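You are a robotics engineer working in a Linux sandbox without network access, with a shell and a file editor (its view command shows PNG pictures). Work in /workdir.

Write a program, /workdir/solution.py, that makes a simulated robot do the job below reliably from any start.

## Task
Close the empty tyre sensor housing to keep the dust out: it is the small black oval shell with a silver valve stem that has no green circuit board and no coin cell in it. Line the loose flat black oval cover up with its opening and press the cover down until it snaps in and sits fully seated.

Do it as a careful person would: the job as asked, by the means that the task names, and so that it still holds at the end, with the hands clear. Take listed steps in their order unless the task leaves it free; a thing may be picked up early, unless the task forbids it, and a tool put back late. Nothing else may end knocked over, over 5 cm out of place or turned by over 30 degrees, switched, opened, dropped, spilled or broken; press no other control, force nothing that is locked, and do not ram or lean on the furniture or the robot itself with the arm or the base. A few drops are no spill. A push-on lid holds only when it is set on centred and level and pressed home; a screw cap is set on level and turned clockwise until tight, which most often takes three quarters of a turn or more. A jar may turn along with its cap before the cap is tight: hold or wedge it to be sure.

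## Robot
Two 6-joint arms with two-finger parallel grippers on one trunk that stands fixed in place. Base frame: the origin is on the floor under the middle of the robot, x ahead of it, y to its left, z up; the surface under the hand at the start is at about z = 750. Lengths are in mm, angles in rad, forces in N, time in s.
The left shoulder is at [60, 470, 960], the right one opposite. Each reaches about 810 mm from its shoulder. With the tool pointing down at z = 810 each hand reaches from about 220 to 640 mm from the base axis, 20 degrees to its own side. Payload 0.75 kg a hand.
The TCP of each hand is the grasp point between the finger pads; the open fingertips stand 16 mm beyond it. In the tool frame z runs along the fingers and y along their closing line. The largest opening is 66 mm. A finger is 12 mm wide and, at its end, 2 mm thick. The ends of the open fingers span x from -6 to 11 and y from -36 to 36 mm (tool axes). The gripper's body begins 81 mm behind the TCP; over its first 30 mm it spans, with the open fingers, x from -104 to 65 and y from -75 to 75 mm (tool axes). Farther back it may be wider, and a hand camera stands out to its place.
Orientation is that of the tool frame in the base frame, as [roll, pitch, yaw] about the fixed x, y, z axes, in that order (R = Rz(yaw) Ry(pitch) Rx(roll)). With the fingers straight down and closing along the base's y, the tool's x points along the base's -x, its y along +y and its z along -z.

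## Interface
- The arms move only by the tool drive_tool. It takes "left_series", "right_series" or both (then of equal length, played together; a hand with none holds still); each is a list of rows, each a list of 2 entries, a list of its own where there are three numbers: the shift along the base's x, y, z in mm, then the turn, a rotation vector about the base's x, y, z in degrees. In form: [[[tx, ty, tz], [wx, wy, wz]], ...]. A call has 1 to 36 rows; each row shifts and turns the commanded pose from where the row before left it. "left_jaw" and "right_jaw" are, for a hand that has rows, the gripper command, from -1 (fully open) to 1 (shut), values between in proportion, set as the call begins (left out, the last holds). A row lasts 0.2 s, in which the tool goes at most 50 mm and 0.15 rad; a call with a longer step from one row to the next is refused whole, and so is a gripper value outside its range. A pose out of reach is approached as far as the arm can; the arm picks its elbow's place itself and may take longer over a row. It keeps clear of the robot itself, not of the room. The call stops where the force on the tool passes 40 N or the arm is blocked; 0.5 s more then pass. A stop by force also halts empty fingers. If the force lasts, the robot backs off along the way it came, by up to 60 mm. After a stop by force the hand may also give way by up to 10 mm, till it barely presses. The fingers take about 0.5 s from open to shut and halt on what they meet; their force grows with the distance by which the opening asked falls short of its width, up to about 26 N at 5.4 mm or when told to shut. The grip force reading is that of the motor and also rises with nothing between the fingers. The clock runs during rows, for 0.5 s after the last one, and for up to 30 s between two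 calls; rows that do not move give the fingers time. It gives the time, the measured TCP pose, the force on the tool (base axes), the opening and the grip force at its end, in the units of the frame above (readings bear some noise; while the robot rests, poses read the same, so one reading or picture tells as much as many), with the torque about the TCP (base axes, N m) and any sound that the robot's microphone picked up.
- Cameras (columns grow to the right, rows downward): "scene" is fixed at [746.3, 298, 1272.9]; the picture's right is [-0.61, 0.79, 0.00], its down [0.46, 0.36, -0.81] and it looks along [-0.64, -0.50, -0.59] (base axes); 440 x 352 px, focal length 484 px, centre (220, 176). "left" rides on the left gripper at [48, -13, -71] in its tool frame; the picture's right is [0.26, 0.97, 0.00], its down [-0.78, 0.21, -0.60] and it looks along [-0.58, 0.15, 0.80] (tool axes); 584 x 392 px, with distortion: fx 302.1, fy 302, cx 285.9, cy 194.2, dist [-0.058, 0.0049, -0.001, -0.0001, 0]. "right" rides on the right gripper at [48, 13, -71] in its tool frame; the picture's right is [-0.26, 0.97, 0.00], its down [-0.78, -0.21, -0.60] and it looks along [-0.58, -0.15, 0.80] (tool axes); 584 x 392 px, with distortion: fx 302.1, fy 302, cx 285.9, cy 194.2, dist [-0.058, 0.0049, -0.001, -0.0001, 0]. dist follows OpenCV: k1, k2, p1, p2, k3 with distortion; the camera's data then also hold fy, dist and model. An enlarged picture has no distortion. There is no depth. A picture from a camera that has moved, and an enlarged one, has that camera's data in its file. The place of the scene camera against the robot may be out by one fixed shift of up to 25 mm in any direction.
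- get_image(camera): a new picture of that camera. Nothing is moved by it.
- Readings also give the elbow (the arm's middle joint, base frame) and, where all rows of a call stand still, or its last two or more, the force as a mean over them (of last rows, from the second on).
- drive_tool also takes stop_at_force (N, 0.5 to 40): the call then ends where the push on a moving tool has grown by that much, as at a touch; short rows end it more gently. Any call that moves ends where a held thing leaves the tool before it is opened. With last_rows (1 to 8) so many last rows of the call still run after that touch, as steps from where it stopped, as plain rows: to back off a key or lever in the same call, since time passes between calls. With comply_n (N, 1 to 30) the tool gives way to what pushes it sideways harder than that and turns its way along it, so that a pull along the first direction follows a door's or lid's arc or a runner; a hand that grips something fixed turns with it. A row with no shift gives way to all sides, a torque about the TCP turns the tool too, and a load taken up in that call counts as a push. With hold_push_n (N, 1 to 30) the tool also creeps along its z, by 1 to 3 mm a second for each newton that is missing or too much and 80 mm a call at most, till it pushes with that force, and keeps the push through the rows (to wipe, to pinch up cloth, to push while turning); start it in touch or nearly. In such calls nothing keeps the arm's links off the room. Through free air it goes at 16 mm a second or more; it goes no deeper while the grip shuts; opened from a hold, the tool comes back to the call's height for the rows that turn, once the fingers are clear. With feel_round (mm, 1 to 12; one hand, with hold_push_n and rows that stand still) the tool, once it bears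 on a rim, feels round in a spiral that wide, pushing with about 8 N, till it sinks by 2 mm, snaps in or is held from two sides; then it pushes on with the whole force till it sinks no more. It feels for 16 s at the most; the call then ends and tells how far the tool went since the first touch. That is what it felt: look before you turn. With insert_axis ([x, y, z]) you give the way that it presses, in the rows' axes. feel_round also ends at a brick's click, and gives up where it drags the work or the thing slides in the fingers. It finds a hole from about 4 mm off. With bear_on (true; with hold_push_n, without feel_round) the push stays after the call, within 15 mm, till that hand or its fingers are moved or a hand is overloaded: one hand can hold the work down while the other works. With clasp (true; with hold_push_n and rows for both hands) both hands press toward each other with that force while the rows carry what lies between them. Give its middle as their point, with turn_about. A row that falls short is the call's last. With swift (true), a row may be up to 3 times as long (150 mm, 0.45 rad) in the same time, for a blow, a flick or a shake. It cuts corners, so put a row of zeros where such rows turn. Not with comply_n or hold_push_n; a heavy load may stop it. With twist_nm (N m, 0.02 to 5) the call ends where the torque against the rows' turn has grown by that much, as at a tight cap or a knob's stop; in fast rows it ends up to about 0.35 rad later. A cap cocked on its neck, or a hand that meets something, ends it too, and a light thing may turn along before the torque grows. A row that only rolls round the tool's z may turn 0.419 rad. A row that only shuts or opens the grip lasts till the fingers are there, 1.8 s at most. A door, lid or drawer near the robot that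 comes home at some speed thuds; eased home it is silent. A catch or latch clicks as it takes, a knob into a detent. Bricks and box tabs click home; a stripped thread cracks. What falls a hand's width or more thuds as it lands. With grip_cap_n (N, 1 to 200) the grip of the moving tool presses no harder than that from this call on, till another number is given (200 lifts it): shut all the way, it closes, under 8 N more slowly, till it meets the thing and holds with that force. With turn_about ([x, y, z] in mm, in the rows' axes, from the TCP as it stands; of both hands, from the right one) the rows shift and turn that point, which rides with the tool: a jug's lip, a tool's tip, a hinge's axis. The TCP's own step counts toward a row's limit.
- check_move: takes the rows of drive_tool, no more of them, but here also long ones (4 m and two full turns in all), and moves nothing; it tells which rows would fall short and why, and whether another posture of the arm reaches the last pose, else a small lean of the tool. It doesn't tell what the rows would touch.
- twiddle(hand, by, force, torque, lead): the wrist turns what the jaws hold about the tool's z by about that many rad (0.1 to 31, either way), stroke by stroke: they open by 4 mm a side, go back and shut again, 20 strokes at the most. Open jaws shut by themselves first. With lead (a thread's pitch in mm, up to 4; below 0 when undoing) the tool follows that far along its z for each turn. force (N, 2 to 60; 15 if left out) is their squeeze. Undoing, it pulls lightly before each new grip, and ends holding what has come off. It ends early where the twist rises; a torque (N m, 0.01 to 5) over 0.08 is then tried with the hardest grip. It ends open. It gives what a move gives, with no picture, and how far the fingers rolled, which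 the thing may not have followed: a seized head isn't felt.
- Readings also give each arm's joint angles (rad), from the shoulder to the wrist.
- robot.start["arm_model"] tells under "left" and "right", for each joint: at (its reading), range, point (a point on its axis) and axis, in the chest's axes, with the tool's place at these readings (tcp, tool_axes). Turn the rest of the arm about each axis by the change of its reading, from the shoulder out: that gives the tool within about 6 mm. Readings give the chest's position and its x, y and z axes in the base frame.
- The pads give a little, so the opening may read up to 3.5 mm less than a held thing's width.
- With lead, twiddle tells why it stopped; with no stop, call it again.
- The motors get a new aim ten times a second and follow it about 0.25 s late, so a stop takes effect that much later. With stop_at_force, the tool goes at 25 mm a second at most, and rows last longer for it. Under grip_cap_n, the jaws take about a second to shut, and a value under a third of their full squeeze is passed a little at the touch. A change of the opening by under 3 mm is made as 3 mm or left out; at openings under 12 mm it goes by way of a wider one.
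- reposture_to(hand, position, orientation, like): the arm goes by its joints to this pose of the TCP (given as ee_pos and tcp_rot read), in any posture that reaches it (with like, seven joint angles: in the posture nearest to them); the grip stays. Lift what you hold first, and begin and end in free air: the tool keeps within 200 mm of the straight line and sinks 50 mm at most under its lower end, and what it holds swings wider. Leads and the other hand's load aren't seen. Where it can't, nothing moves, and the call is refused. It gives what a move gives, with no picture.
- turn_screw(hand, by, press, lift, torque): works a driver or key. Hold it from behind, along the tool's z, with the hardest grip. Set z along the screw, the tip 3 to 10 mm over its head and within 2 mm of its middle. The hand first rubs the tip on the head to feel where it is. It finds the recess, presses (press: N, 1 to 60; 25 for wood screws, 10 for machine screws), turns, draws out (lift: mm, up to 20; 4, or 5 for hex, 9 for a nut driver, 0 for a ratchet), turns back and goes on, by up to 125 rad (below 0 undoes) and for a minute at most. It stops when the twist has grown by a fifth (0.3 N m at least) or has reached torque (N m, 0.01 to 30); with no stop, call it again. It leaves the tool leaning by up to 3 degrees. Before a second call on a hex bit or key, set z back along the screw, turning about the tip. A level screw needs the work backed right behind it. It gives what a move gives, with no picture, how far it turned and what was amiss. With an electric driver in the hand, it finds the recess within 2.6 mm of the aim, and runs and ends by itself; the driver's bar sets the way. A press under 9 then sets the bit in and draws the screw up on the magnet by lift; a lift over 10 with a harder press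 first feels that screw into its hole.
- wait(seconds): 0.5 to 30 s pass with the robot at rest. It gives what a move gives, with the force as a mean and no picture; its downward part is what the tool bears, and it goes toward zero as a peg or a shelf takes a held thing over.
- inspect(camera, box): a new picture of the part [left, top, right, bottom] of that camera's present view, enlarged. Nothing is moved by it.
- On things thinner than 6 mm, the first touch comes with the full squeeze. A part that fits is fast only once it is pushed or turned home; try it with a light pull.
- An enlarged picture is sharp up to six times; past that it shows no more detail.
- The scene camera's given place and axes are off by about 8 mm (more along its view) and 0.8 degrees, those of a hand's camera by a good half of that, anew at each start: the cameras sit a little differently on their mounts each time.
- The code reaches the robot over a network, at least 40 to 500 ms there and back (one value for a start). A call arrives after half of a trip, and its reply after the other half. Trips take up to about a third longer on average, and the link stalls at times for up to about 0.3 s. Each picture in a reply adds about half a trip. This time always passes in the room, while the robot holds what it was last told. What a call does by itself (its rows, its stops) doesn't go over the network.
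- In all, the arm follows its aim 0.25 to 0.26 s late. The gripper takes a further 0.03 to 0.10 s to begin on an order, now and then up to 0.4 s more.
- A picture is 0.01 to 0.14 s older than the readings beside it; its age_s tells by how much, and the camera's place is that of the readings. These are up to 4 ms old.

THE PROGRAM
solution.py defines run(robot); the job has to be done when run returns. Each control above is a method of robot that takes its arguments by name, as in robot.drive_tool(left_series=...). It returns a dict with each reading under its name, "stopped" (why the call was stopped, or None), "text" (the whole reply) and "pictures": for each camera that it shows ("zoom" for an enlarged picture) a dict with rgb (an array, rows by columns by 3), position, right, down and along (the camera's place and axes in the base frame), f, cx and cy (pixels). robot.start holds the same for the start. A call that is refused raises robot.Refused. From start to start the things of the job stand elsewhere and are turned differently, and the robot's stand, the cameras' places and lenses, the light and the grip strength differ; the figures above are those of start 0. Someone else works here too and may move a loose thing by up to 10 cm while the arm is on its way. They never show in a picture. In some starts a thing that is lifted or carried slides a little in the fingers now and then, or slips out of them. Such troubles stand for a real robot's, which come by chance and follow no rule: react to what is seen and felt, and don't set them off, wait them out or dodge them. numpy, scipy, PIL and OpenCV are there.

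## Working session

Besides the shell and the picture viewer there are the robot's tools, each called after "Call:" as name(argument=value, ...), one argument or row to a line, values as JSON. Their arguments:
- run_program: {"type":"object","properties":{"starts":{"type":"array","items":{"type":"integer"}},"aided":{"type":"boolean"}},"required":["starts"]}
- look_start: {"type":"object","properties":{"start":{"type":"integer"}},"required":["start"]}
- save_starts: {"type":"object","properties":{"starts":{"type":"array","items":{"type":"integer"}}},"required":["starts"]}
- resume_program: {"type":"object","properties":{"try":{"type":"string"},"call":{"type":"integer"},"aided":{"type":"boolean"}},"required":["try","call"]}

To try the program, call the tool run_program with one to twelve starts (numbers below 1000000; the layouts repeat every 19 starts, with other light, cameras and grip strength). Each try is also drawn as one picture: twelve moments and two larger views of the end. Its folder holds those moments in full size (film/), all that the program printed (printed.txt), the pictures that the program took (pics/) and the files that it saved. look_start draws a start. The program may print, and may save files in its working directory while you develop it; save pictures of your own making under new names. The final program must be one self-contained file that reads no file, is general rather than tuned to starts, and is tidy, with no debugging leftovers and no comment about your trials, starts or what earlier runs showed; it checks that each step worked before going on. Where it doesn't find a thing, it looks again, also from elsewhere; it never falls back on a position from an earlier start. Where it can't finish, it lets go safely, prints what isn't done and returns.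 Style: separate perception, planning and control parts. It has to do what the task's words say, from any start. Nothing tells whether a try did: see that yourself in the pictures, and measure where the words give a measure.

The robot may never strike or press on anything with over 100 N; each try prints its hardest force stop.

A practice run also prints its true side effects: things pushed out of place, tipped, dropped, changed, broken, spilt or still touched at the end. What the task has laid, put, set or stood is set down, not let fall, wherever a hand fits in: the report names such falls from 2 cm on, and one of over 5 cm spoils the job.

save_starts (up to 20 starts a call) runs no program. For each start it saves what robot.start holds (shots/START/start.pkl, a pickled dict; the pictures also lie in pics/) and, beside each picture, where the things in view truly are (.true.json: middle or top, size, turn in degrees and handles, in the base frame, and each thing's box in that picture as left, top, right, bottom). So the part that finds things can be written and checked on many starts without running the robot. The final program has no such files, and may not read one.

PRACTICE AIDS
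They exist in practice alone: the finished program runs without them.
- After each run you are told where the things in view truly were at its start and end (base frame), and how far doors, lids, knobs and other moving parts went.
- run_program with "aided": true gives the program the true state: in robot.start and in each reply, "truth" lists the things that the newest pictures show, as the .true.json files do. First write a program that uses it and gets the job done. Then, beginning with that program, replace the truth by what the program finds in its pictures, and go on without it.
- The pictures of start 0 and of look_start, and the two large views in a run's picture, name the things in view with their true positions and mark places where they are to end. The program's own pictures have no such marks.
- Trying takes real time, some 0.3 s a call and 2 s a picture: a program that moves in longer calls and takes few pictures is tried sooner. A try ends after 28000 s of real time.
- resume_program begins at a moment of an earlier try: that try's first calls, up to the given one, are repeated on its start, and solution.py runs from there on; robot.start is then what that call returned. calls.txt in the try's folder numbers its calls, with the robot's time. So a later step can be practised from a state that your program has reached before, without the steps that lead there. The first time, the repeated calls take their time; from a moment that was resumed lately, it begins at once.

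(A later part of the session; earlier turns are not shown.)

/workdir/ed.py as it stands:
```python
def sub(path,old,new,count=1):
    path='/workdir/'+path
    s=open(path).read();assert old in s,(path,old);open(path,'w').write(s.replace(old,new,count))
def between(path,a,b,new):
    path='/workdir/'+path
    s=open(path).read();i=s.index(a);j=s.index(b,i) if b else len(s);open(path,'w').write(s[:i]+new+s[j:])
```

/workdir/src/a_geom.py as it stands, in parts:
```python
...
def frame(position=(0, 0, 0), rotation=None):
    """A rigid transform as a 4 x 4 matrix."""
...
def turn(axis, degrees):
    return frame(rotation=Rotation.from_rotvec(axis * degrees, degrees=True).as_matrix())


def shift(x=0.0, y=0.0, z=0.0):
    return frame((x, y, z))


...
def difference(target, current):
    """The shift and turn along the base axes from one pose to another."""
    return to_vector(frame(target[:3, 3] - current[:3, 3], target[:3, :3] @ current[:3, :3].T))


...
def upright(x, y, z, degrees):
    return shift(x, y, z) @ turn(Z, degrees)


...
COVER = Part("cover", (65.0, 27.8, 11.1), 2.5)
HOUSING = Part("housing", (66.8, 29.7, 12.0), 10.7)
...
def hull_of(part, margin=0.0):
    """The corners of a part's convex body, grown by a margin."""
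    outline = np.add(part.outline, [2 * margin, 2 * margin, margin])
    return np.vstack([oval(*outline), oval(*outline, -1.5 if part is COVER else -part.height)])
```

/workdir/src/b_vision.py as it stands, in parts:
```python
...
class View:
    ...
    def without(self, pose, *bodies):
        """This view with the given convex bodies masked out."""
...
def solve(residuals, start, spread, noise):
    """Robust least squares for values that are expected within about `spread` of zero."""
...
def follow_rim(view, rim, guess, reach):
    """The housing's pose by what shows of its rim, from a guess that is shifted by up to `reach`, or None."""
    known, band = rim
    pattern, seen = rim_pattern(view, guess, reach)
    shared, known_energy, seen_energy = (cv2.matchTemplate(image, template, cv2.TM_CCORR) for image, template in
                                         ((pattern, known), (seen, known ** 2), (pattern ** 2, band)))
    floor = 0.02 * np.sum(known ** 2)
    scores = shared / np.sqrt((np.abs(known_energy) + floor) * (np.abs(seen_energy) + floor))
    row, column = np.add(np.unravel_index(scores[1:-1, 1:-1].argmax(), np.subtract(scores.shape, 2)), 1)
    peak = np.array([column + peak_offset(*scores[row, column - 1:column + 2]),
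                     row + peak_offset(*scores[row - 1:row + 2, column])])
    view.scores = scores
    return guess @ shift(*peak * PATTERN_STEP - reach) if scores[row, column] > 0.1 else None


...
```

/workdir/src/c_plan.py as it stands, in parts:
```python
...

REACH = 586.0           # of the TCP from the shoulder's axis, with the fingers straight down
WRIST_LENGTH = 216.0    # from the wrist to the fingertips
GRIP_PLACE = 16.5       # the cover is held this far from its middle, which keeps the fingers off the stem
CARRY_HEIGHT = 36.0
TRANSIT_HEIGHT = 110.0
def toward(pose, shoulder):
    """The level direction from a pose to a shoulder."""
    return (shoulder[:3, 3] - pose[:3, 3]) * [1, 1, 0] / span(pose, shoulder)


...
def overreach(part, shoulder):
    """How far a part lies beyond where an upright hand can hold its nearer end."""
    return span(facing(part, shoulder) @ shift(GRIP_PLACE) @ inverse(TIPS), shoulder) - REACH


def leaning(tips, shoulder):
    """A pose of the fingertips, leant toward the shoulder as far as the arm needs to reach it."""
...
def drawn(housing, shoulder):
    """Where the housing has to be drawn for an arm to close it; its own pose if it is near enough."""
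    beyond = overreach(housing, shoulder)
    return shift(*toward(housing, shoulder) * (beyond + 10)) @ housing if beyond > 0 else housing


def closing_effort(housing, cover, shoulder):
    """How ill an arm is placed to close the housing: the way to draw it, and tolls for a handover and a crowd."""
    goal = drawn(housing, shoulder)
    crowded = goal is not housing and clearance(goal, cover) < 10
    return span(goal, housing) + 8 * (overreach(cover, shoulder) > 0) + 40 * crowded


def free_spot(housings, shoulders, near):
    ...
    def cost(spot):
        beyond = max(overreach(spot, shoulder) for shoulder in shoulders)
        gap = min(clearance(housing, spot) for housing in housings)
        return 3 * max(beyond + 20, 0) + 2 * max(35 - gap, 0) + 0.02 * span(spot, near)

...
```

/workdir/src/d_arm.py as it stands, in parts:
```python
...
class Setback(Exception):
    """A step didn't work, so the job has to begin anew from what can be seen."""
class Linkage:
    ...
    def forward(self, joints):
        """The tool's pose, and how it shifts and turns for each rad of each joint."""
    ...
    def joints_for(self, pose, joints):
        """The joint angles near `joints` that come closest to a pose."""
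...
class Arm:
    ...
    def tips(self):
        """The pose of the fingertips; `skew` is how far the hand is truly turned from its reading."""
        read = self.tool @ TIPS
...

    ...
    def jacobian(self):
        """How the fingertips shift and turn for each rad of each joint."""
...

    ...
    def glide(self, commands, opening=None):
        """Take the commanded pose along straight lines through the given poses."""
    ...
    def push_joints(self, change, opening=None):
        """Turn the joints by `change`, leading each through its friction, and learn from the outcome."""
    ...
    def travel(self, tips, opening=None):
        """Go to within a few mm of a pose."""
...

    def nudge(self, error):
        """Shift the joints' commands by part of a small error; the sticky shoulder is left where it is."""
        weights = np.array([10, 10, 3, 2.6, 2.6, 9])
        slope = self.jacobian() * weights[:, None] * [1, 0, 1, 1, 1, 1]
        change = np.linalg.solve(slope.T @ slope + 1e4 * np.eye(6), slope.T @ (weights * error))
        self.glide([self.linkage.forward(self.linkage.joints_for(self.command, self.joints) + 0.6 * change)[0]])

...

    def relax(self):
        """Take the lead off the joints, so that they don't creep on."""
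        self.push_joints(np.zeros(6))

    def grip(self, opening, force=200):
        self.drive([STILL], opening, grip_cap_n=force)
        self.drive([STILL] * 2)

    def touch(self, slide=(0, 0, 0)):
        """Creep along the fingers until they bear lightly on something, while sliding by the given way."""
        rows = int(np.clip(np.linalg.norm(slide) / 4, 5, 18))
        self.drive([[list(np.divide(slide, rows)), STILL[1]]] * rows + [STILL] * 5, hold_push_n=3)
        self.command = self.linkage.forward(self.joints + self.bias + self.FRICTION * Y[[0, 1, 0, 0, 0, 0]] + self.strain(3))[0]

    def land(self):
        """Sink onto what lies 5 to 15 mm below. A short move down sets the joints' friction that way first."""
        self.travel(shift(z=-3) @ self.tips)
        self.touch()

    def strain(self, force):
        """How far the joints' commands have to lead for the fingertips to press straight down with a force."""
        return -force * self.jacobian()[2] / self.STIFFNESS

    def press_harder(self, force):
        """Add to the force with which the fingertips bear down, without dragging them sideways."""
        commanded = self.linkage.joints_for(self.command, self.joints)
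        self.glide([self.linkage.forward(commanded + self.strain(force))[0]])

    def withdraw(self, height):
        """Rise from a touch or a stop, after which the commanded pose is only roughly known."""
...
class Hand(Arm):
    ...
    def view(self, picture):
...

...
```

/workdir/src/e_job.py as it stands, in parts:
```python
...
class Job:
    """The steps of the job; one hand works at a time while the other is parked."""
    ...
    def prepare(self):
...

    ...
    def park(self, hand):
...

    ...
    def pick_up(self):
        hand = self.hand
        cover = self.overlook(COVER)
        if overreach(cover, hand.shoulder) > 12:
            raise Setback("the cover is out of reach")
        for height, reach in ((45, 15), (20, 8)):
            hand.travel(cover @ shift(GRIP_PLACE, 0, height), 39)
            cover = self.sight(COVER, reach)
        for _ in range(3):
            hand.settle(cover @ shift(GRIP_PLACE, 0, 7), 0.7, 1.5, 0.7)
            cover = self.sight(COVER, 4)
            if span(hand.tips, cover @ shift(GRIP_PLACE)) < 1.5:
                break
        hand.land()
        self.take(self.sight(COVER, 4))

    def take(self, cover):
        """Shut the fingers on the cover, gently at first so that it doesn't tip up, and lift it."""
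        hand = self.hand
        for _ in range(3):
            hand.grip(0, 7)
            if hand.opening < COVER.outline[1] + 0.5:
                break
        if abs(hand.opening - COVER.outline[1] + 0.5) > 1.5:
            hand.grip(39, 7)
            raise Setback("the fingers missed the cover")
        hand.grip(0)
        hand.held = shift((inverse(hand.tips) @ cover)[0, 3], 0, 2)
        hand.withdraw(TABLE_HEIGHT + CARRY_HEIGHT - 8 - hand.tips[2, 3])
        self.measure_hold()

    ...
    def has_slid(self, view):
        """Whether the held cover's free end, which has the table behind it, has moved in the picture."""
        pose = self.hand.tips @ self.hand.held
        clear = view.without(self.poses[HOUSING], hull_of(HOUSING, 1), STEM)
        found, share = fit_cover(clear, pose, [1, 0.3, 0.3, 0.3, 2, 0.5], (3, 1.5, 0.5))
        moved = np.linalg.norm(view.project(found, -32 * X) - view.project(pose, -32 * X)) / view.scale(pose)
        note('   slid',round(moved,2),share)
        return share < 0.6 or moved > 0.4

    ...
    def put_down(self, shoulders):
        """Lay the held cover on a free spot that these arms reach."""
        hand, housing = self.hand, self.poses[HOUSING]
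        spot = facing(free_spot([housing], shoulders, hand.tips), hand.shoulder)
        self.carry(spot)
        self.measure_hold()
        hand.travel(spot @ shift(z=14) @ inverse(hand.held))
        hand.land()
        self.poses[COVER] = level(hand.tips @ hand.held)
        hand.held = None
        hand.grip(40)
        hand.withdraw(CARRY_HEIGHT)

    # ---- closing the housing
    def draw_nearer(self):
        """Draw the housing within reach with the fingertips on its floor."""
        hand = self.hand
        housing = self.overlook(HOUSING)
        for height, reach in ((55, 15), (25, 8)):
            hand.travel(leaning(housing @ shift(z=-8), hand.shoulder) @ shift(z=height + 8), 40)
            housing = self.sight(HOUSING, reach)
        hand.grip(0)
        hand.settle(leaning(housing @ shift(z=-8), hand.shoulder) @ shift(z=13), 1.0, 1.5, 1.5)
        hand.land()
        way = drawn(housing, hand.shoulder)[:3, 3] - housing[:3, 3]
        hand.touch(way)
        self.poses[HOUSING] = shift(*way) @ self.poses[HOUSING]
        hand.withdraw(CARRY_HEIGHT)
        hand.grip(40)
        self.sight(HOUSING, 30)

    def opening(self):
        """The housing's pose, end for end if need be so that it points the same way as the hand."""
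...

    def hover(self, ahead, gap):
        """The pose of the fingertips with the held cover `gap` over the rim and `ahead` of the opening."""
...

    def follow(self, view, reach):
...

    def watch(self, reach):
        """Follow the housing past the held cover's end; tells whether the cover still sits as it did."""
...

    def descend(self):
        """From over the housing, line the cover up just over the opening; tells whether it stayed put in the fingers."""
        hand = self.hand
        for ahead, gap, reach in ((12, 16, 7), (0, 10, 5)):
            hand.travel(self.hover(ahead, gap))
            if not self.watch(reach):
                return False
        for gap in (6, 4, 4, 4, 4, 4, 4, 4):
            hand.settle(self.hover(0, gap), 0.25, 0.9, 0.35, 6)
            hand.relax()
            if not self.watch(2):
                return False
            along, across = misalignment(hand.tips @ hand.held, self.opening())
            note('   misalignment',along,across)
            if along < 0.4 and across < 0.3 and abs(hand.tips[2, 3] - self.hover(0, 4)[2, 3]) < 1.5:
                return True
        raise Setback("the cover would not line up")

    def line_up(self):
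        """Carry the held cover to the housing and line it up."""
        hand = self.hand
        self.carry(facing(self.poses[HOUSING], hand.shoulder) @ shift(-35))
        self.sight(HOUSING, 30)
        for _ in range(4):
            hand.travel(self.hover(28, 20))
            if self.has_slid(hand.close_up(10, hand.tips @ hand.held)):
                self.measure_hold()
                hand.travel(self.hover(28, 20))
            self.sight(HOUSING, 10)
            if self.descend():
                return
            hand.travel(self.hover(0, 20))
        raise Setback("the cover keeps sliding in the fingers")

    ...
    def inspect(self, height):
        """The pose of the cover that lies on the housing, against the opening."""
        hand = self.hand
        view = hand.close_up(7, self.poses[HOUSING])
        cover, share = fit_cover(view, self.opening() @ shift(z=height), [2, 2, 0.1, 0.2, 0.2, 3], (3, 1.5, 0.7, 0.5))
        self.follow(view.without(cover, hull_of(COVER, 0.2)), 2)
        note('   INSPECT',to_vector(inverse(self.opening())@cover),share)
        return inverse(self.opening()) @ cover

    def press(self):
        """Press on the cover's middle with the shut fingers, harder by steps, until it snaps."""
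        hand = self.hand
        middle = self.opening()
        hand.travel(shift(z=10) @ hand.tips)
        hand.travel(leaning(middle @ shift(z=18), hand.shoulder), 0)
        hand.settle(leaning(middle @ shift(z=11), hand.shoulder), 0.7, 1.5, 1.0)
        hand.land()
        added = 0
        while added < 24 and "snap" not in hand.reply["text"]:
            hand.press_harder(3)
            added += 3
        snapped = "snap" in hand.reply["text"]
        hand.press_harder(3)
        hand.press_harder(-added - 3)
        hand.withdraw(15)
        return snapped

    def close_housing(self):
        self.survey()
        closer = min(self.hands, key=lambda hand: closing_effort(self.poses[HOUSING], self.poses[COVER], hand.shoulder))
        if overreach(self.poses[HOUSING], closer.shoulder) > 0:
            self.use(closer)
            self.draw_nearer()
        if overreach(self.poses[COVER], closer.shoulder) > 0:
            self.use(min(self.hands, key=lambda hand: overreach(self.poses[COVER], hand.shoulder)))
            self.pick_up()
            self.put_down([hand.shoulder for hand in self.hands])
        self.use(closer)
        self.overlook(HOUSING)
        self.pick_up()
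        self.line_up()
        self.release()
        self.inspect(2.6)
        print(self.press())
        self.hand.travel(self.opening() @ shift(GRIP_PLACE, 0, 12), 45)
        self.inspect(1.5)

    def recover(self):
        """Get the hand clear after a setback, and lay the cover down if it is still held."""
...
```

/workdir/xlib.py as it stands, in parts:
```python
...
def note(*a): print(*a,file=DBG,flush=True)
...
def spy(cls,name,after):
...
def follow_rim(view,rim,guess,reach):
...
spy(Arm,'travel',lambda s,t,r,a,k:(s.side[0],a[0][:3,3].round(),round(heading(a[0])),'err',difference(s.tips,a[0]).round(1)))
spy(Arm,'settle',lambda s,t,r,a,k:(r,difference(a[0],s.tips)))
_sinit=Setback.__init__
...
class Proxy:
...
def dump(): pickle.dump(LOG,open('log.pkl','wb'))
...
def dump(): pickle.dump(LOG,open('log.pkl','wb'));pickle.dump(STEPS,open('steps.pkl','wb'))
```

View /workdir/v/a.png

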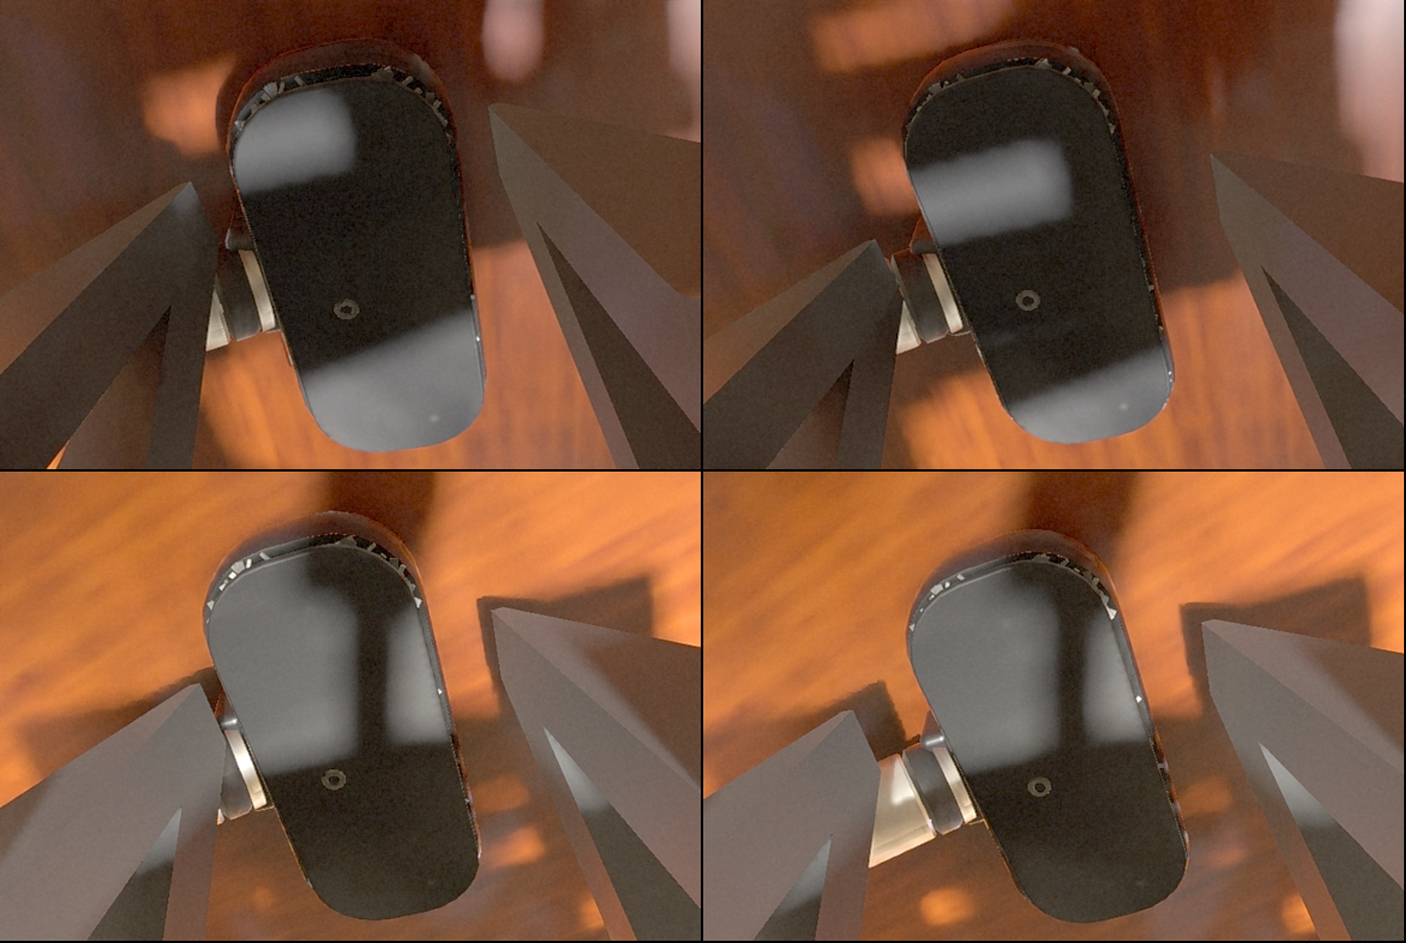

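```bash
cd /workdir && python3 - <<'E'
from ed import *
between('src/d_arm.py','    def nudge(self, error):','    def grip(self','''    def relax(self):
        """Take the lead off the joints, so that they don't creep on."""
        self.push_joints(np.zeros(6))

    def nudge(self, tips):
        """Shift the command by part of a small error, sparing the sticky shoulder.

        The arm ignores very small changes of its command, so the way there includes a slight twist of the wrist.
        """
        weights = np.array([10, 10, 3, 2.6, 2.6, 9])
        slope = self.jacobian() * weights[:, None] * [1, 0, 1, 1, 1, 1]
        error = difference(tips, self.tips) * weights
        change = np.linalg.solve(slope.T @ slope + 1e4 * np.eye(6), slope.T @ error)
        command = self.linkage.forward(self.linkage.joints_for(self.command, self.joints) + 0.55 * change)[0]
        self.glide([command @ turn(Z, 1.2), command])

    def settle(self, tips, sideways, height, degrees):
        """Go to a pose, then nudge until it is met within the given tolerances."""
        if np.linalg.norm(difference(tips, self.tips)[:3]) > 5:
            self.travel(shift(z=2) @ tips)
            self.relax()
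        for _ in range(30):
            error = difference(tips, self.tips)
            if np.hypot(*error[:2]) < sideways and abs(error[2]) < height and abs(error[5]) < degrees:
                return
            self.nudge(tips)
        raise Setback(f"the {self.side} arm would not settle")

''')
sub('src/c_plan.py','''REACH = 586.0           # of the TCP from the shoulder's axis, with the fingers straight down
''','''REACH = 560.0           # of the wrist from the shoulder's axis, as far as the arm is steady
''')
sub('src/c_plan.py','GRIP_PLACE = 16.5 ','GRIP_PLACE = 18.5 ')
sub('src/c_plan.py','''CARRY_HEIGHT = 36.0''','''RELEASE_GAP = 6.0       # between the fingertips and the rim, while the cover is lined up
CARRY_HEIGHT = 36.0''')
sub('src/c_plan.py','''    return shift(*toward(housing, shoulder) * (beyond + 10)) @ housing if beyond > 0 else housing''','''    return shift(*toward(housing, shoulder) * (beyond + 10)) @ housing if beyond > 12 else housing''')
sub('src/c_plan.py','''3 * max(beyond + 20, 0)''','''2 * max(beyond + 10, 0)''')
sub('src/c_plan.py','''8 * (overreach(cover, shoulder) > 0)''','''8 * (overreach(cover, shoulder) > 20)''')
sub('src/e_job.py','''overreach(cover, hand.shoulder) > 12''','''overreach(cover, hand.shoulder) > 32''')
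sub('src/e_job.py','''        if overreach(self.poses[HOUSING], closer.shoulder) > 0:''','''        if overreach(self.poses[HOUSING], closer.shoulder) > 12:''')
sub('src/e_job.py','''        if overreach(self.poses[COVER], closer.shoulder) > 0:''','''        if overreach(self.poses[COVER], closer.shoulder) > 20:''')
sub('src/e_job.py','''hand.settle(cover @ shift(GRIP_PLACE, 0, 7), 0.7, 1.5, 0.7)''','''hand.settle(cover @ shift(GRIP_PLACE, 0, 8), 0.8, 2, 0.5)''')
sub('src/e_job.py','''            if hand.opening < COVER.outline[1] + 0.5:
                break
        if abs(hand.opening - COVER.outline[1] + 0.5) > 1.5:''','''            if hand.opening < COVER.outline[1] + 1:
                break
        if abs(hand.opening - COVER.outline[1]) > 1.5:''')
sub('src/e_job.py','moved > 0.4','moved > 0.6')
between('src/e_job.py','    def descend(self):','    def line_up(self):','''    def lined_up(self):
        hand = self.hand
        along, across = misalignment(hand.tips @ hand.held, self.opening())
        return along < 0.45 and across < 0.35 and abs(hand.tips[2, 3] - self.hover(0, RELEASE_GAP)[2, 3]) < 2.5

    def descend(self):
        """From over the housing, line the cover up just over the opening; tells whether it stayed put in the fingers."""
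        hand = self.hand
        for ahead, gap, reach in ((12, 16, 7), (0, 10, 5)):
            hand.travel(self.hover(ahead, gap))
            if not self.watch(reach):
                return False
        hand.relax()
        for count in range(1, 81):
            hand.nudge(self.hover(0, RELEASE_GAP))
            if self.lined_up() or count % 8 == 0:
                if not self.watch(4):
                    return False
                note('   misalignment',count,misalignment(hand.tips @ hand.held, self.opening()),hand.tips[2, 3] - self.hover(0, 0)[2, 3])
                if self.lined_up():
                    return True
        raise Setback("the cover would not line up")

''')
sub('src/e_job.py','''        hand.held = None
        hand.grip(39)

    def inspect''','''        hand.held = None
        hand.grip(34)

    def inspect''')
sub('src/e_job.py','''        hand.settle(leaning(middle @ shift(z=11), hand.shoulder), 0.7, 1.5, 1.0)''','''        hand.settle(leaning(middle @ shift(z=12), hand.shoulder), 1.0, 2, 1.0)''')
sub('src/e_job.py','''shift(z=13), 1.0, 1.5, 1.5)''','''shift(z=15), 1.5, 2.5, 1.5)''')
sub('src/b_vision.py','> 0.1 else None','> 0.33 else None')
sub('src/e_job.py','''        self.follow(view.without(cover, hull_of(COVER, 0.2)), 2)
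''','''        follow_rim(view.without(cover, hull_of(COVER, 0.2)), self.rim, self.poses[HOUSING], 4)
''')
sub('xlib.py',"spy(Arm,'settle',lambda s,t,r,a,k:(r,difference(a[0],s.tips)))","spy(Arm,'settle',lambda s,t,r,a,k:(s.robot.calls,difference(a[0],s.tips)))")
E
cat > x7.py <<'E'
OFFS={0:(1.5,0,0),1:(0,1.0,0),3:(0,0,1.5),4:(0,0,2.5),8:(0,1.8,0),9:(2.5,0,0),5:(0,0,0),6:(0,0,0),7:(0,0,0),13:(0,0,0)}
PLACES={0:(390,-135),1:(283,-98),3:(376,-116),4:(381,-95),8:(342,-159),9:(376,-121),5:(326,21),6:(364,-33),7:(482,-4),13:(458,34)}
OFF=frame()
_hv=hovering;_mis=misalignment
def hovering(h,held,gap): return _hv(h@OFF,held,gap)
def misalignment(c,h): return _mis(c,h@OFF)
def run(robot):
  global OFF
  c=[t for t in robot.start['truth'] if t['name']=='empty sensor housing'][0]['centre']
  k=min(PLACES,key=lambda k:np.hypot(*np.subtract(PLACES[k],c[:2])));x,y,a=OFFS[k];OFF=upright(x,y,0,a);note('OFFSET',k,x,y,a)
  robot=Proxy(robot)
  try:
    j=Job(robot);j.prepare()
    for k in range(3):
      try: j.close_housing();break
      except Setback as e: print(repr(e));j.recover()
    j.park(j.hand)
  except Exception as e: print(traceback.format_exc())
  finally: dump()
E
./mk.sh xlib.py x7.py
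```

```text
(no output)
```

Call:
run_program(
  starts=[0,1,4,8,9,22],
  aided=true,
)

```text
start 0: the program ran to its end; ended at 213 s after 196 calls; force stops 0; side effects: housing empty nut was changed; picture: runs/039_start0/film.png
truly, at the start (base frame, mm): empty sensor housing middle [390.0, -135.0, 763.0], turned 67.0 degrees; valve nut middle [380.0, -127.0, 764.0], turned to 0.0 degrees (shut 0.0, open 720.0); sensor cover middle [450.0, 100.0, 751.0], turned -90.0 degrees; spares box lid middle [670.0, 176.0, 898.0], turned to -0.0 degrees (shut 0.0, open 150.0); old coin cell middle [650.0, -156.0, 753.0], turned -77.0 degrees; sensor board middle [656.0, -180.0, 753.0], turned -77.0 degrees; spares box middle [672.0, 185.0, 825.0], turned -21.0 degrees; zip bag flap middle [676.0, -56.0, 752.0], turned to -0.0 degrees (shut 0.0, open 120.0); zip bag middle [687.0, -70.0, 753.0], turned -90.0 degrees; new coin cell middle [699.0, -84.0, 753.0], turned 28.0 degrees; zip bag flap middle [716.0, -157.0, 752.0], turned to -0.0 degrees (shut 0.0, open 120.0)
truly, at the end (base frame, mm): empty sensor housing middle [400.0, -136.0, 763.0], turned 44.0 degrees; sensor cover middle [413.0, -150.0, 761.0], turned -136.0 degrees; valve nut middle [394.0, -125.0, 764.0], turned to 15.2 degrees (shut 0.0, open 720.0); bare sensor board middle [572.0, -547.0, 753.0], turned -95.0 degrees; tester button middle [600.0, -593.0, 774.0], slid to -0.0 (shut 0.0, open 2.0)
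truly, parts that move: valve nut turns from 0 (shut) to 720 (open) degrees: 0 at the start, 0 to 15.2 on the way, 15.2 at the end; spares box lid turns from 0 (shut) to 150 (open) degrees: -0 at the start, -0 to -0 on the way, -0 at the end; zip bag flap turns from 0 (shut) to 120 (open) degrees: -0 at the start, -0 to -0 on the way, -0 at the end; zip bag flap turns from 0 (shut) to 120 (open) degrees: -0 at the start, -0 to -0 on the way, -0 at the end; zip bag flap turns from 0 (shut) to 120 (open) degrees: -0 at the start, -0 to -0 on the way, -0 at the end; lamp switch slides from 0 (shut) to 12 (open) mm: 12 at the start, 12 to 12 on the way, 12 at the end; tester button slides from 0 (shut) to 2 (open) mm: -0 at the start, -0 to -0 on the way, -0 at the end; valve nut turns from 0 (shut) to 720 (open) degrees: 0 at the start, 0 to 0 on the way, 0 at the end
Setback('the right arm stopped in row 5 (right hand): the held thing left the tool; the commanded pose is now the measured one')
Setback('the cover is not where it was')
True

start 1: the program ran to its end; ended at 154 s after 138 calls; force stops 0; side effects: none; picture: runs/039_start1/film.png
truly, at the start (base frame, mm): empty sensor housing middle [283.0, -98.0, 763.0], turned 52.0 degrees; valve nut middle [275.0, -88.0, 764.0], turned to 0.0 degrees (shut 0.0, open 720.0); spares box lid middle [620.0, 226.0, 898.0], turned to -0.0 degrees (shut 0.0, open 150.0); sensor cover middle [400.0, 150.0, 751.0], turned -90.0 degrees; spares box middle [622.0, 234.0, 825.0], turned -21.0 degrees; old coin cell middle [600.0, -106.0, 753.0], turned -77.0 degrees; sensor board middle [606.0, -131.0, 753.0], turned -77.0 degrees; zip bag flap middle [626.0, -6.0, 752.0], turned to -0.0 degrees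 (shut 0.0, open 120.0); zip bag middle [637.0, -20.0, 753.0], turned -90.0 degrees; new coin cell middle [649.0, -35.0, 753.0], turned 28.0 degrees; nail brush middle [490.0, 480.0, 767.0], turned -115.0 degrees; thread spool middle [664.0, 218.0, 774.0], turned -90.0 degrees; zip bag flap middle [666.0, -107.0, 752.0], turned to -0.0 degrees (shut 0.0, open 120.0); zip bag middle [675.0, -121.0, 753.0], turned -90.0 degrees; new coin cell middle [684.0, -87.0, 755.0], turned -66.0 degrees; new coin cell middle [688.0, -134.0, 753.0], turned -132.0 degrees
truly, at the end (base frame, mm): empty sensor housing middle [283.0, -99.0, 763.0], turned 52.0 degrees; lamp switch middle [283.0, 636.0, 786.0], slid to 12.0 (shut 0.0, open 12.0); nail brush middle [490.0, 480.0, 767.0], turned -115.0 degrees; sensor cover middle [298.0, -110.0, 761.0], turned -128.0 degrees; valve nut middle [275.0, -88.0, 764.0], turned to -0.0 degrees (shut 0.0, open 720.0); bare sensor board middle [522.0, -497.0, 753.0], turned -95.0 degrees; tester button middle [550.0, -543.0, 774.0], slid to -0.0 (shut 0.0, open 2.0); spares box lid middle [620.0, 226.0, 898.0], turned to -0.0 degrees (shut 0.0, open 150.0); new coin cell middle [511.0, -602.0, 753.0], turned -50.0 degrees; spares box middle [622.0, 234.0, 825.0], turned -21.0 degrees; cell tester middle [600.0, -535.0, 764.0], turned -90.0 degrees; sponge middle [565.0, 620.0, 766.0]
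truly, parts that move: valve nut turns from 0 (shut) to 720 (open) degrees: 0 at the start, 0 to 0 on the way, -0 at the end; spares box lid turns from 0 (shut) to 150 (open) degrees: -0 at the start, -0 to -0 on the way, -0 at the end; zip bag flap turns from 0 (shut) to 120 (open) degrees: -0 at the start, -0 to -0 on the way, -0 at the end; zip bag flap turns from 0 (shut) to 120 (open) degrees: -0 at the start, -0 to -0 on the way, -0 at the end; lamp switch slides from 0 (shut) to 12 (open) mm: 12 at the start, 12 to 12 on the way, 12 at the end; tester button slides from 0 (shut) to 2 (open) mm: -0 at the start, -0 to -0 on the way, -0 at the end; zip bag flap turns from 0 (shut) to 120 (open) degrees: -0 at the start, -0 to -0 on the way, -0 at the end; valve nut turns from 0 (shut) to 720 (open) degrees: 0 at the start, 0 to 0 on the way, 0 at the end
Setback('the cover sits badly in the fingers')
True

start 4: the program ran to its end; ended at 133 s after 127 calls; force stops 0; side effects: none; picture: runs/039_start4/film.png
truly, at the start (base frame, mm): empty sensor housing middle [381.0, -95.0, 763.0], turned -102.0 degrees; sensor cover middle [400.0, 100.0, 751.0], turned -90.0 degrees; spares box lid middle [620.0, 176.0, 898.0], turned to -0.0 degrees (shut 0.0, open 150.0); spares box middle [622.0, 184.0, 825.0], turned -21.0 degrees; valve nut middle [393.0, -101.0, 764.0], turned to 0.0 degrees (shut 0.0, open 720.0); old coin cell middle [600.0, -156.0, 753.0], turned -77.0 degrees; zip bag flap middle [626.0, -56.0, 752.0], turned to -0.0 degrees (shut 0.0, open 120.0); sensor board middle [606.0, -181.0, 753.0], turned -77.0 degrees; zip bag middle [637.0, -70.0, 753.0], turned -90.0 degrees; old coin cell middle [696.0, -13.0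, 755.0], turned -83.0 degrees; new coin cell middle [649.0, -85.0, 753.0], turned 28.0 degrees; open tyre sensor middle [716.0, -24.0, 763.0], turned -83.0 degrees; sensor board middle [699.0, -38.0, 755.0], turned -83.0 degrees
truly, at the end (base frame, mm): empty sensor housing middle [382.0, -94.0, 763.0], turned -102.0 degrees; nail brush middle [490.0, 430.0, 767.0], turned -115.0 degrees; sensor cover middle [363.0, -90.0, 761.0], turned -102.0 degrees; valve nut middle [393.0, -100.0, 764.0], turned to 0.0 degrees (shut 0.0, open 720.0); bare sensor board middle [522.0, -547.0, 753.0], turned -95.0 degrees; sponge middle [565.0, 570.0, 766.0]; spares box lid middle [620.0, 176.0, 898.0], turned to -0.0 degrees (shut 0.0, open 150.0); marker pen middle [490.0, 680.0, 759.0], turned -15.0 degrees; spares box middle [622.0, 184.0, 825.0], turned -21.0 degrees
truly, parts that move: spares box lid turns from 0 (shut) to 150 (open) degrees: -0 at the start, -0 to -0 on the way, -0 at the end; valve nut turns from 0 (shut) to 720 (open) degrees: 0 at the start, 0 to 0 on the way, 0 at the end; zip bag flap turns from 0 (shut) to 120 (open) degrees: -0 at the start, -0 to -0 on the way, -0 at the end; lamp switch slides from 0 (shut) to 12 (open) mm: 12 at the start, 12 to 12 on the way, 12 at the end; tester button slides from 0 (shut) to 2 (open) mm: -0 at the start, -0 to -0 on the way, -0 at the end; valve nut turns from 0 (shut) to 720 (open) degrees: 0 at the start, 0 to 0 on the way, 0 at the end; valve nut turns from 0 (shut) to 720 (open) degrees: 0 at the start, 0 to 0 on the way, 0 at the end; zip bag flap turns from 0 (shut) to 120 (open) degrees: -0 at the start, -0 to -0 on the way, -0 at the end
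True

start 8: the program ran to its end; ended at 150 s after 122 calls; force stops 0; side effects: none; picture: runs/039_start8/film.png
truly, at the start (base frame, mm): empty sensor housing middle [342.0, -159.0, 763.0], turned 59.0 degrees; sensor cover middle [400.0, 50.0, 751.0], turned -90.0 degrees; spares box lid middle [620.0, 126.0, 898.0], turned to -0.0 degrees (shut 0.0, open 150.0); spares box middle [622.0, 134.0, 825.0], turned -21.0 degrees; valve nut middle [332.0, -150.0, 764.0], turned to 0.0 degrees (shut 0.0, open 720.0); nail brush middle [490.0, 380.0, 767.0], turned -115.0 degrees; old coin cell middle [600.0, -206.0, 753.0], turned -77.0 degrees; sensor board middle [606.0, -231.0, 753.0], turned -77.0 degrees; zip bag flap middle [626.0, -106.0, 752.0], turned to -0.0 degrees (shut 0.0, open 120.0); zip bag middle [637.0, -120.0, 753.0], turned -90.0 degrees; old coin cell middle [696.0, -63.0, 755.0], turned -83.0 degrees; new coin cell middle [649.0, -135.0, 753.0], turned 28.0 degrees; open tyre sensor middle [716.0, -74.0, 763.0], turned -83.0 degrees; sensor board middle [699.0, -88.0, 755.0], turned -83.0 degrees; zip bag flap middle [666.0, -207.0, 752.0], turned to -0.0 degrees (shut 0.0, open 120.0); zip bag middle [675.0, -221.0, 753.0], turned -90.0 degrees
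truly, at the end (base frame, mm): empty sensor housing middle [342.0, -160.0, 763.0], turned 59.0 degrees; lamp switch middle [283.0, 536.0, 786.0], slid to 12.0 (shut 0.0, open 12.0); nail brush middle [490.0, 380.0, 767.0], turned -115.0 degrees; sensor cover middle [358.0, -169.0, 761.0], turned -121.0 degrees; valve nut middle [332.0, -150.0, 764.0], turned to 0.0 degrees (shut 0.0, open 720.0); sponge middle [565.0, 520.0, 766.0]; marker pen middle [490.0, 630.0, 759.0], turned -15.0 degrees; bare sensor board middle [522.0, -597.0, 753.0], turned -95.0 degrees; sensor board middle [606.0, -231.0, 753.0], turned -77.0 degrees; old coin cell middle [600.0, -206.0, 753.0], turned -77.0 degrees
truly, parts that move: spares box lid turns from 0 (shut) to 150 (open) degrees: -0 at the start, -0 to -0 on the way, -0 at the end; valve nut turns from 0 (shut) to 720 (open) degrees: 0 at the start, 0 to 0 on the way, 0 at the end; zip bag flap turns from 0 (shut) to 120 (open) degrees: -0 at the start, -0 to -0 on the way, -0 at the end; zip bag flap turns from 0 (shut) to 120 (open) degrees: -0 at the start, -0 to -0 on the way, -0 at the end; lamp switch slides from 0 (shut) to 12 (open) mm: 12 at the start, 12 to 12 on the way, 12 at the end; zip bag flap turns from 0 (shut) to 120 (open) degrees: -0 at the start, -0 to -0 on the way, -0 at the end; tester button slides from 0 (shut) to 2 (open) mm: -0 at the start, -0 to -0 on the way, -0 at the end; valve nut turns from 0 (shut) to 720 (open) degrees: 0 at the start, 0 to 0 on the way, 0 at the end
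True

start 9: the program ran to its end; ended at 257 s after 220 calls; force stops 0; side effects: none; picture: runs/039_start9/film.png
truly, at the start (base frame, mm): empty sensor housing middle [376.0, -121.0, 763.0], turned -171.0 degrees; valve nut middle [375.0, -134.0, 764.0], turned to 0.0 degrees (shut 0.0, open 720.0); sensor cover middle [400.0, 150.0, 751.0], turned -90.0 degrees; spares box lid middle [620.0, 226.0, 898.0], turned to -0.0 degrees (shut 0.0, open 150.0); sensor board middle [606.0, -131.0, 753.0], turned -77.0 degrees; old coin cell middle [600.0, -106.0, 753.0], turned -77.0 degrees; spares box middle [622.0, 234.0, 825.0], turned -21.0 degrees; zip bag flap middle [666.0, -107.0, 752.0], turned to -0.0 degrees (shut 0.0, open 120.0); zip bag middle [675.0, -121.0, 753.0], turned -90.0 degrees; new coin cell middle [688.0, -134.0, 753.0], turned -132.0 degrees; new coin cell middle [684.0, -87.0, 755.0], turned -66.0 degrees; zip bag middle [699.0, -73.0, 755.0], turned -90.0 degrees; bare sensor board middle [522.0, -497.0, 753.0], turned -95.0 degrees; zip bag flap middle [710.0, -61.0, 755.0], turned to -0.0 degrees (shut 0.0, open 120.0); thread spool middle [664.0, 218.0, 774.0], turned -90.0 degrees; zip bag middle [730.0, -133.0, 753.0], turned -90.0 degrees
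truly, at the end (base frame, mm): empty sensor housing middle [376.0, -121.0, 763.0], turned -171.0 degrees; valve nut middle [375.0, -134.0, 764.0], turned to 0.0 degrees (shut 0.0, open 720.0); bare sensor board middle [522.0, -497.0, 753.0], turned -95.0 degrees; tester button middle [550.0, -543.0, 774.0], slid to -0.0 (shut 0.0, open 2.0); spares box lid middle [620.0, 226.0, 898.0], turned to -0.0 degrees (shut 0.0, open 150.0); spares box middle [622.0, 234.0, 825.0], turned -21.0 degrees; cell tester middle [600.0, -535.0, 764.0], turned -90.0 degrees; sensor cover middle [357.0, -15.0, 751.0], turned -90.0 degrees
truly, parts that move: valve nut turns from 0 (shut) to 720 (open) degrees: 0 at the start, 0 to 0 on the way, 0 at the end; spares box lid turns from 0 (shut) to 150 (open) degrees: -0 at the start, -0 to -0 on the way, -0 at the end; zip bag flap turns from 0 (shut) to 120 (open) degrees: -0 at the start, -0 to -0 on the way, -0 at the end; zip bag flap turns from 0 (shut) to 120 (open) degrees: -0 at the start, -0 to -0 on the way, -0 at the end; lamp switch slides from 0 (shut) to 12 (open) mm: 12 at the start, 12 to 12 on the way, 12 at the end; tester button slides from 0 (shut) to 2 (open) mm: -0 at the start, -0 to -0 on the way, -0 at the end; zip bag flap turns from 0 (shut) to 120 (open) degrees: -0 at the start, -0 to -0 on the way, -0 at the end; valve nut turns from 0 (shut) to 720 (open) degrees: 0 at the start, 0 to 0 on the way, 0 at the end
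Setback('the housing is not where it was')
Setback('the housing is not where it was')
Setback('the housing is not where it was')

start 22: the program ran to its end; ended at 144 s after 112 calls; force stops 0; side effects: none; picture: runs/039_start22/film.png
truly, at the start (base frame, mm): empty sensor housing middle [376.0, -116.0, 763.0], turned 152.0 degrees; sensor cover middle [400.0, 100.0, 751.0], turned -90.0 degrees; spares box lid middle [620.0, 176.0, 898.0], turned to -0.0 degrees (shut 0.0, open 150.0); valve nut middle [367.0, -126.0, 764.0], turned to 0.0 degrees (shut 0.0, open 720.0); spares box middle [622.0, 184.0, 825.0], turned -21.0 degrees; thread spool middle [664.0, 168.0, 774.0], turned -90.0 degrees; nail brush middle [490.0, 430.0, 767.0], turned -115.0 degrees; zip bag flap middle [626.0, -56.0, 752.0], turned to -0.0 degrees (shut 0.0, open 120.0); zip bag middle [637.0, -70.0, 753.0], turned -90.0 degrees; old coin cell middle [600.0, -156.0, 753.0], turned -77.0 degrees; old coin cell middle [696.0, -13.0, 755.0], turned -83.0 degrees; new coin cell middle [649.0, -85.0, 753.0], turned 28.0 degrees; sensor board middle [606.0, -181.0, 753.0], turned -77.0 degrees; open tyre sensor middle [716.0, -24.0, 763.0], turned -83.0 degrees; sensor board middle [699.0, -38.0, 755.0], turned -83.0 degrees; valve nut middle [730.0, -28.0, 765.0], turned to 0.0 degrees (shut 0.0, open 720.0)
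truly, at the end (base frame, mm): empty sensor housing middle [376.0, -116.0, 763.0], turned 153.0 degrees; lamp switch middle [283.0, 586.0, 786.0], slid to 12.0 (shut 0.0, open 12.0); nail brush middle [490.0, 430.0, 767.0], turned -115.0 degrees; valve nut middle [368.0, -126.0, 764.0], turned to 0.0 degrees (shut 0.0, open 720.0); sensor cover middle [385.0, -99.0, 761.0], turned 154.0 degrees; bare sensor board middle [522.0, -547.0, 753.0], turned -95.0 degrees; sponge middle [565.0, 570.0, 766.0]; spares box lid middle [620.0, 176.0, 898.0], turned to -0.0 degrees (shut 0.0, open 150.0); marker pen middle [490.0, 680.0, 759.0], turned -15.0 degrees; cell tester middle [600.0, -585.0, 764.0], turned -90.0 degrees; spares box middle [622.0, 184.0, 825.0], turned -21.0 degrees
truly, parts that move: spares box lid turns from 0 (shut) to 150 (open) degrees: -0 at the start, -0 to -0 on the way, -0 at the end; valve nut turns from 0 (shut) to 720 (open) degrees: 0 at the start, 0 to 0 on the way, 0 at the end; zip bag flap turns from 0 (shut) to 120 (open) degrees: -0 at the start, -0 to -0 on the way, -0 at the end; valve nut turns from 0 (shut) to 720 (open) degrees: 0 at the start, 0 to 0 on the way, 0 at the end; valve nut turns from 0 (shut) to 720 (open) degrees: 0 at the start, 0 to 0 on the way, 0 at the end; zip bag flap turns from 0 (shut) to 120 (open) degrees: -0 at the start, -0 to -0 on the way, -0 at the end; zip bag flap turns from 0 (shut) to 120 (open) degrees: -0 at the start, -0 to -0 on the way, -0 at the end; lamp switch slides from 0 (shut) to 12 (open) mm: 12 at the start, 12 to 12 on the way, 12 at the end
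True
```

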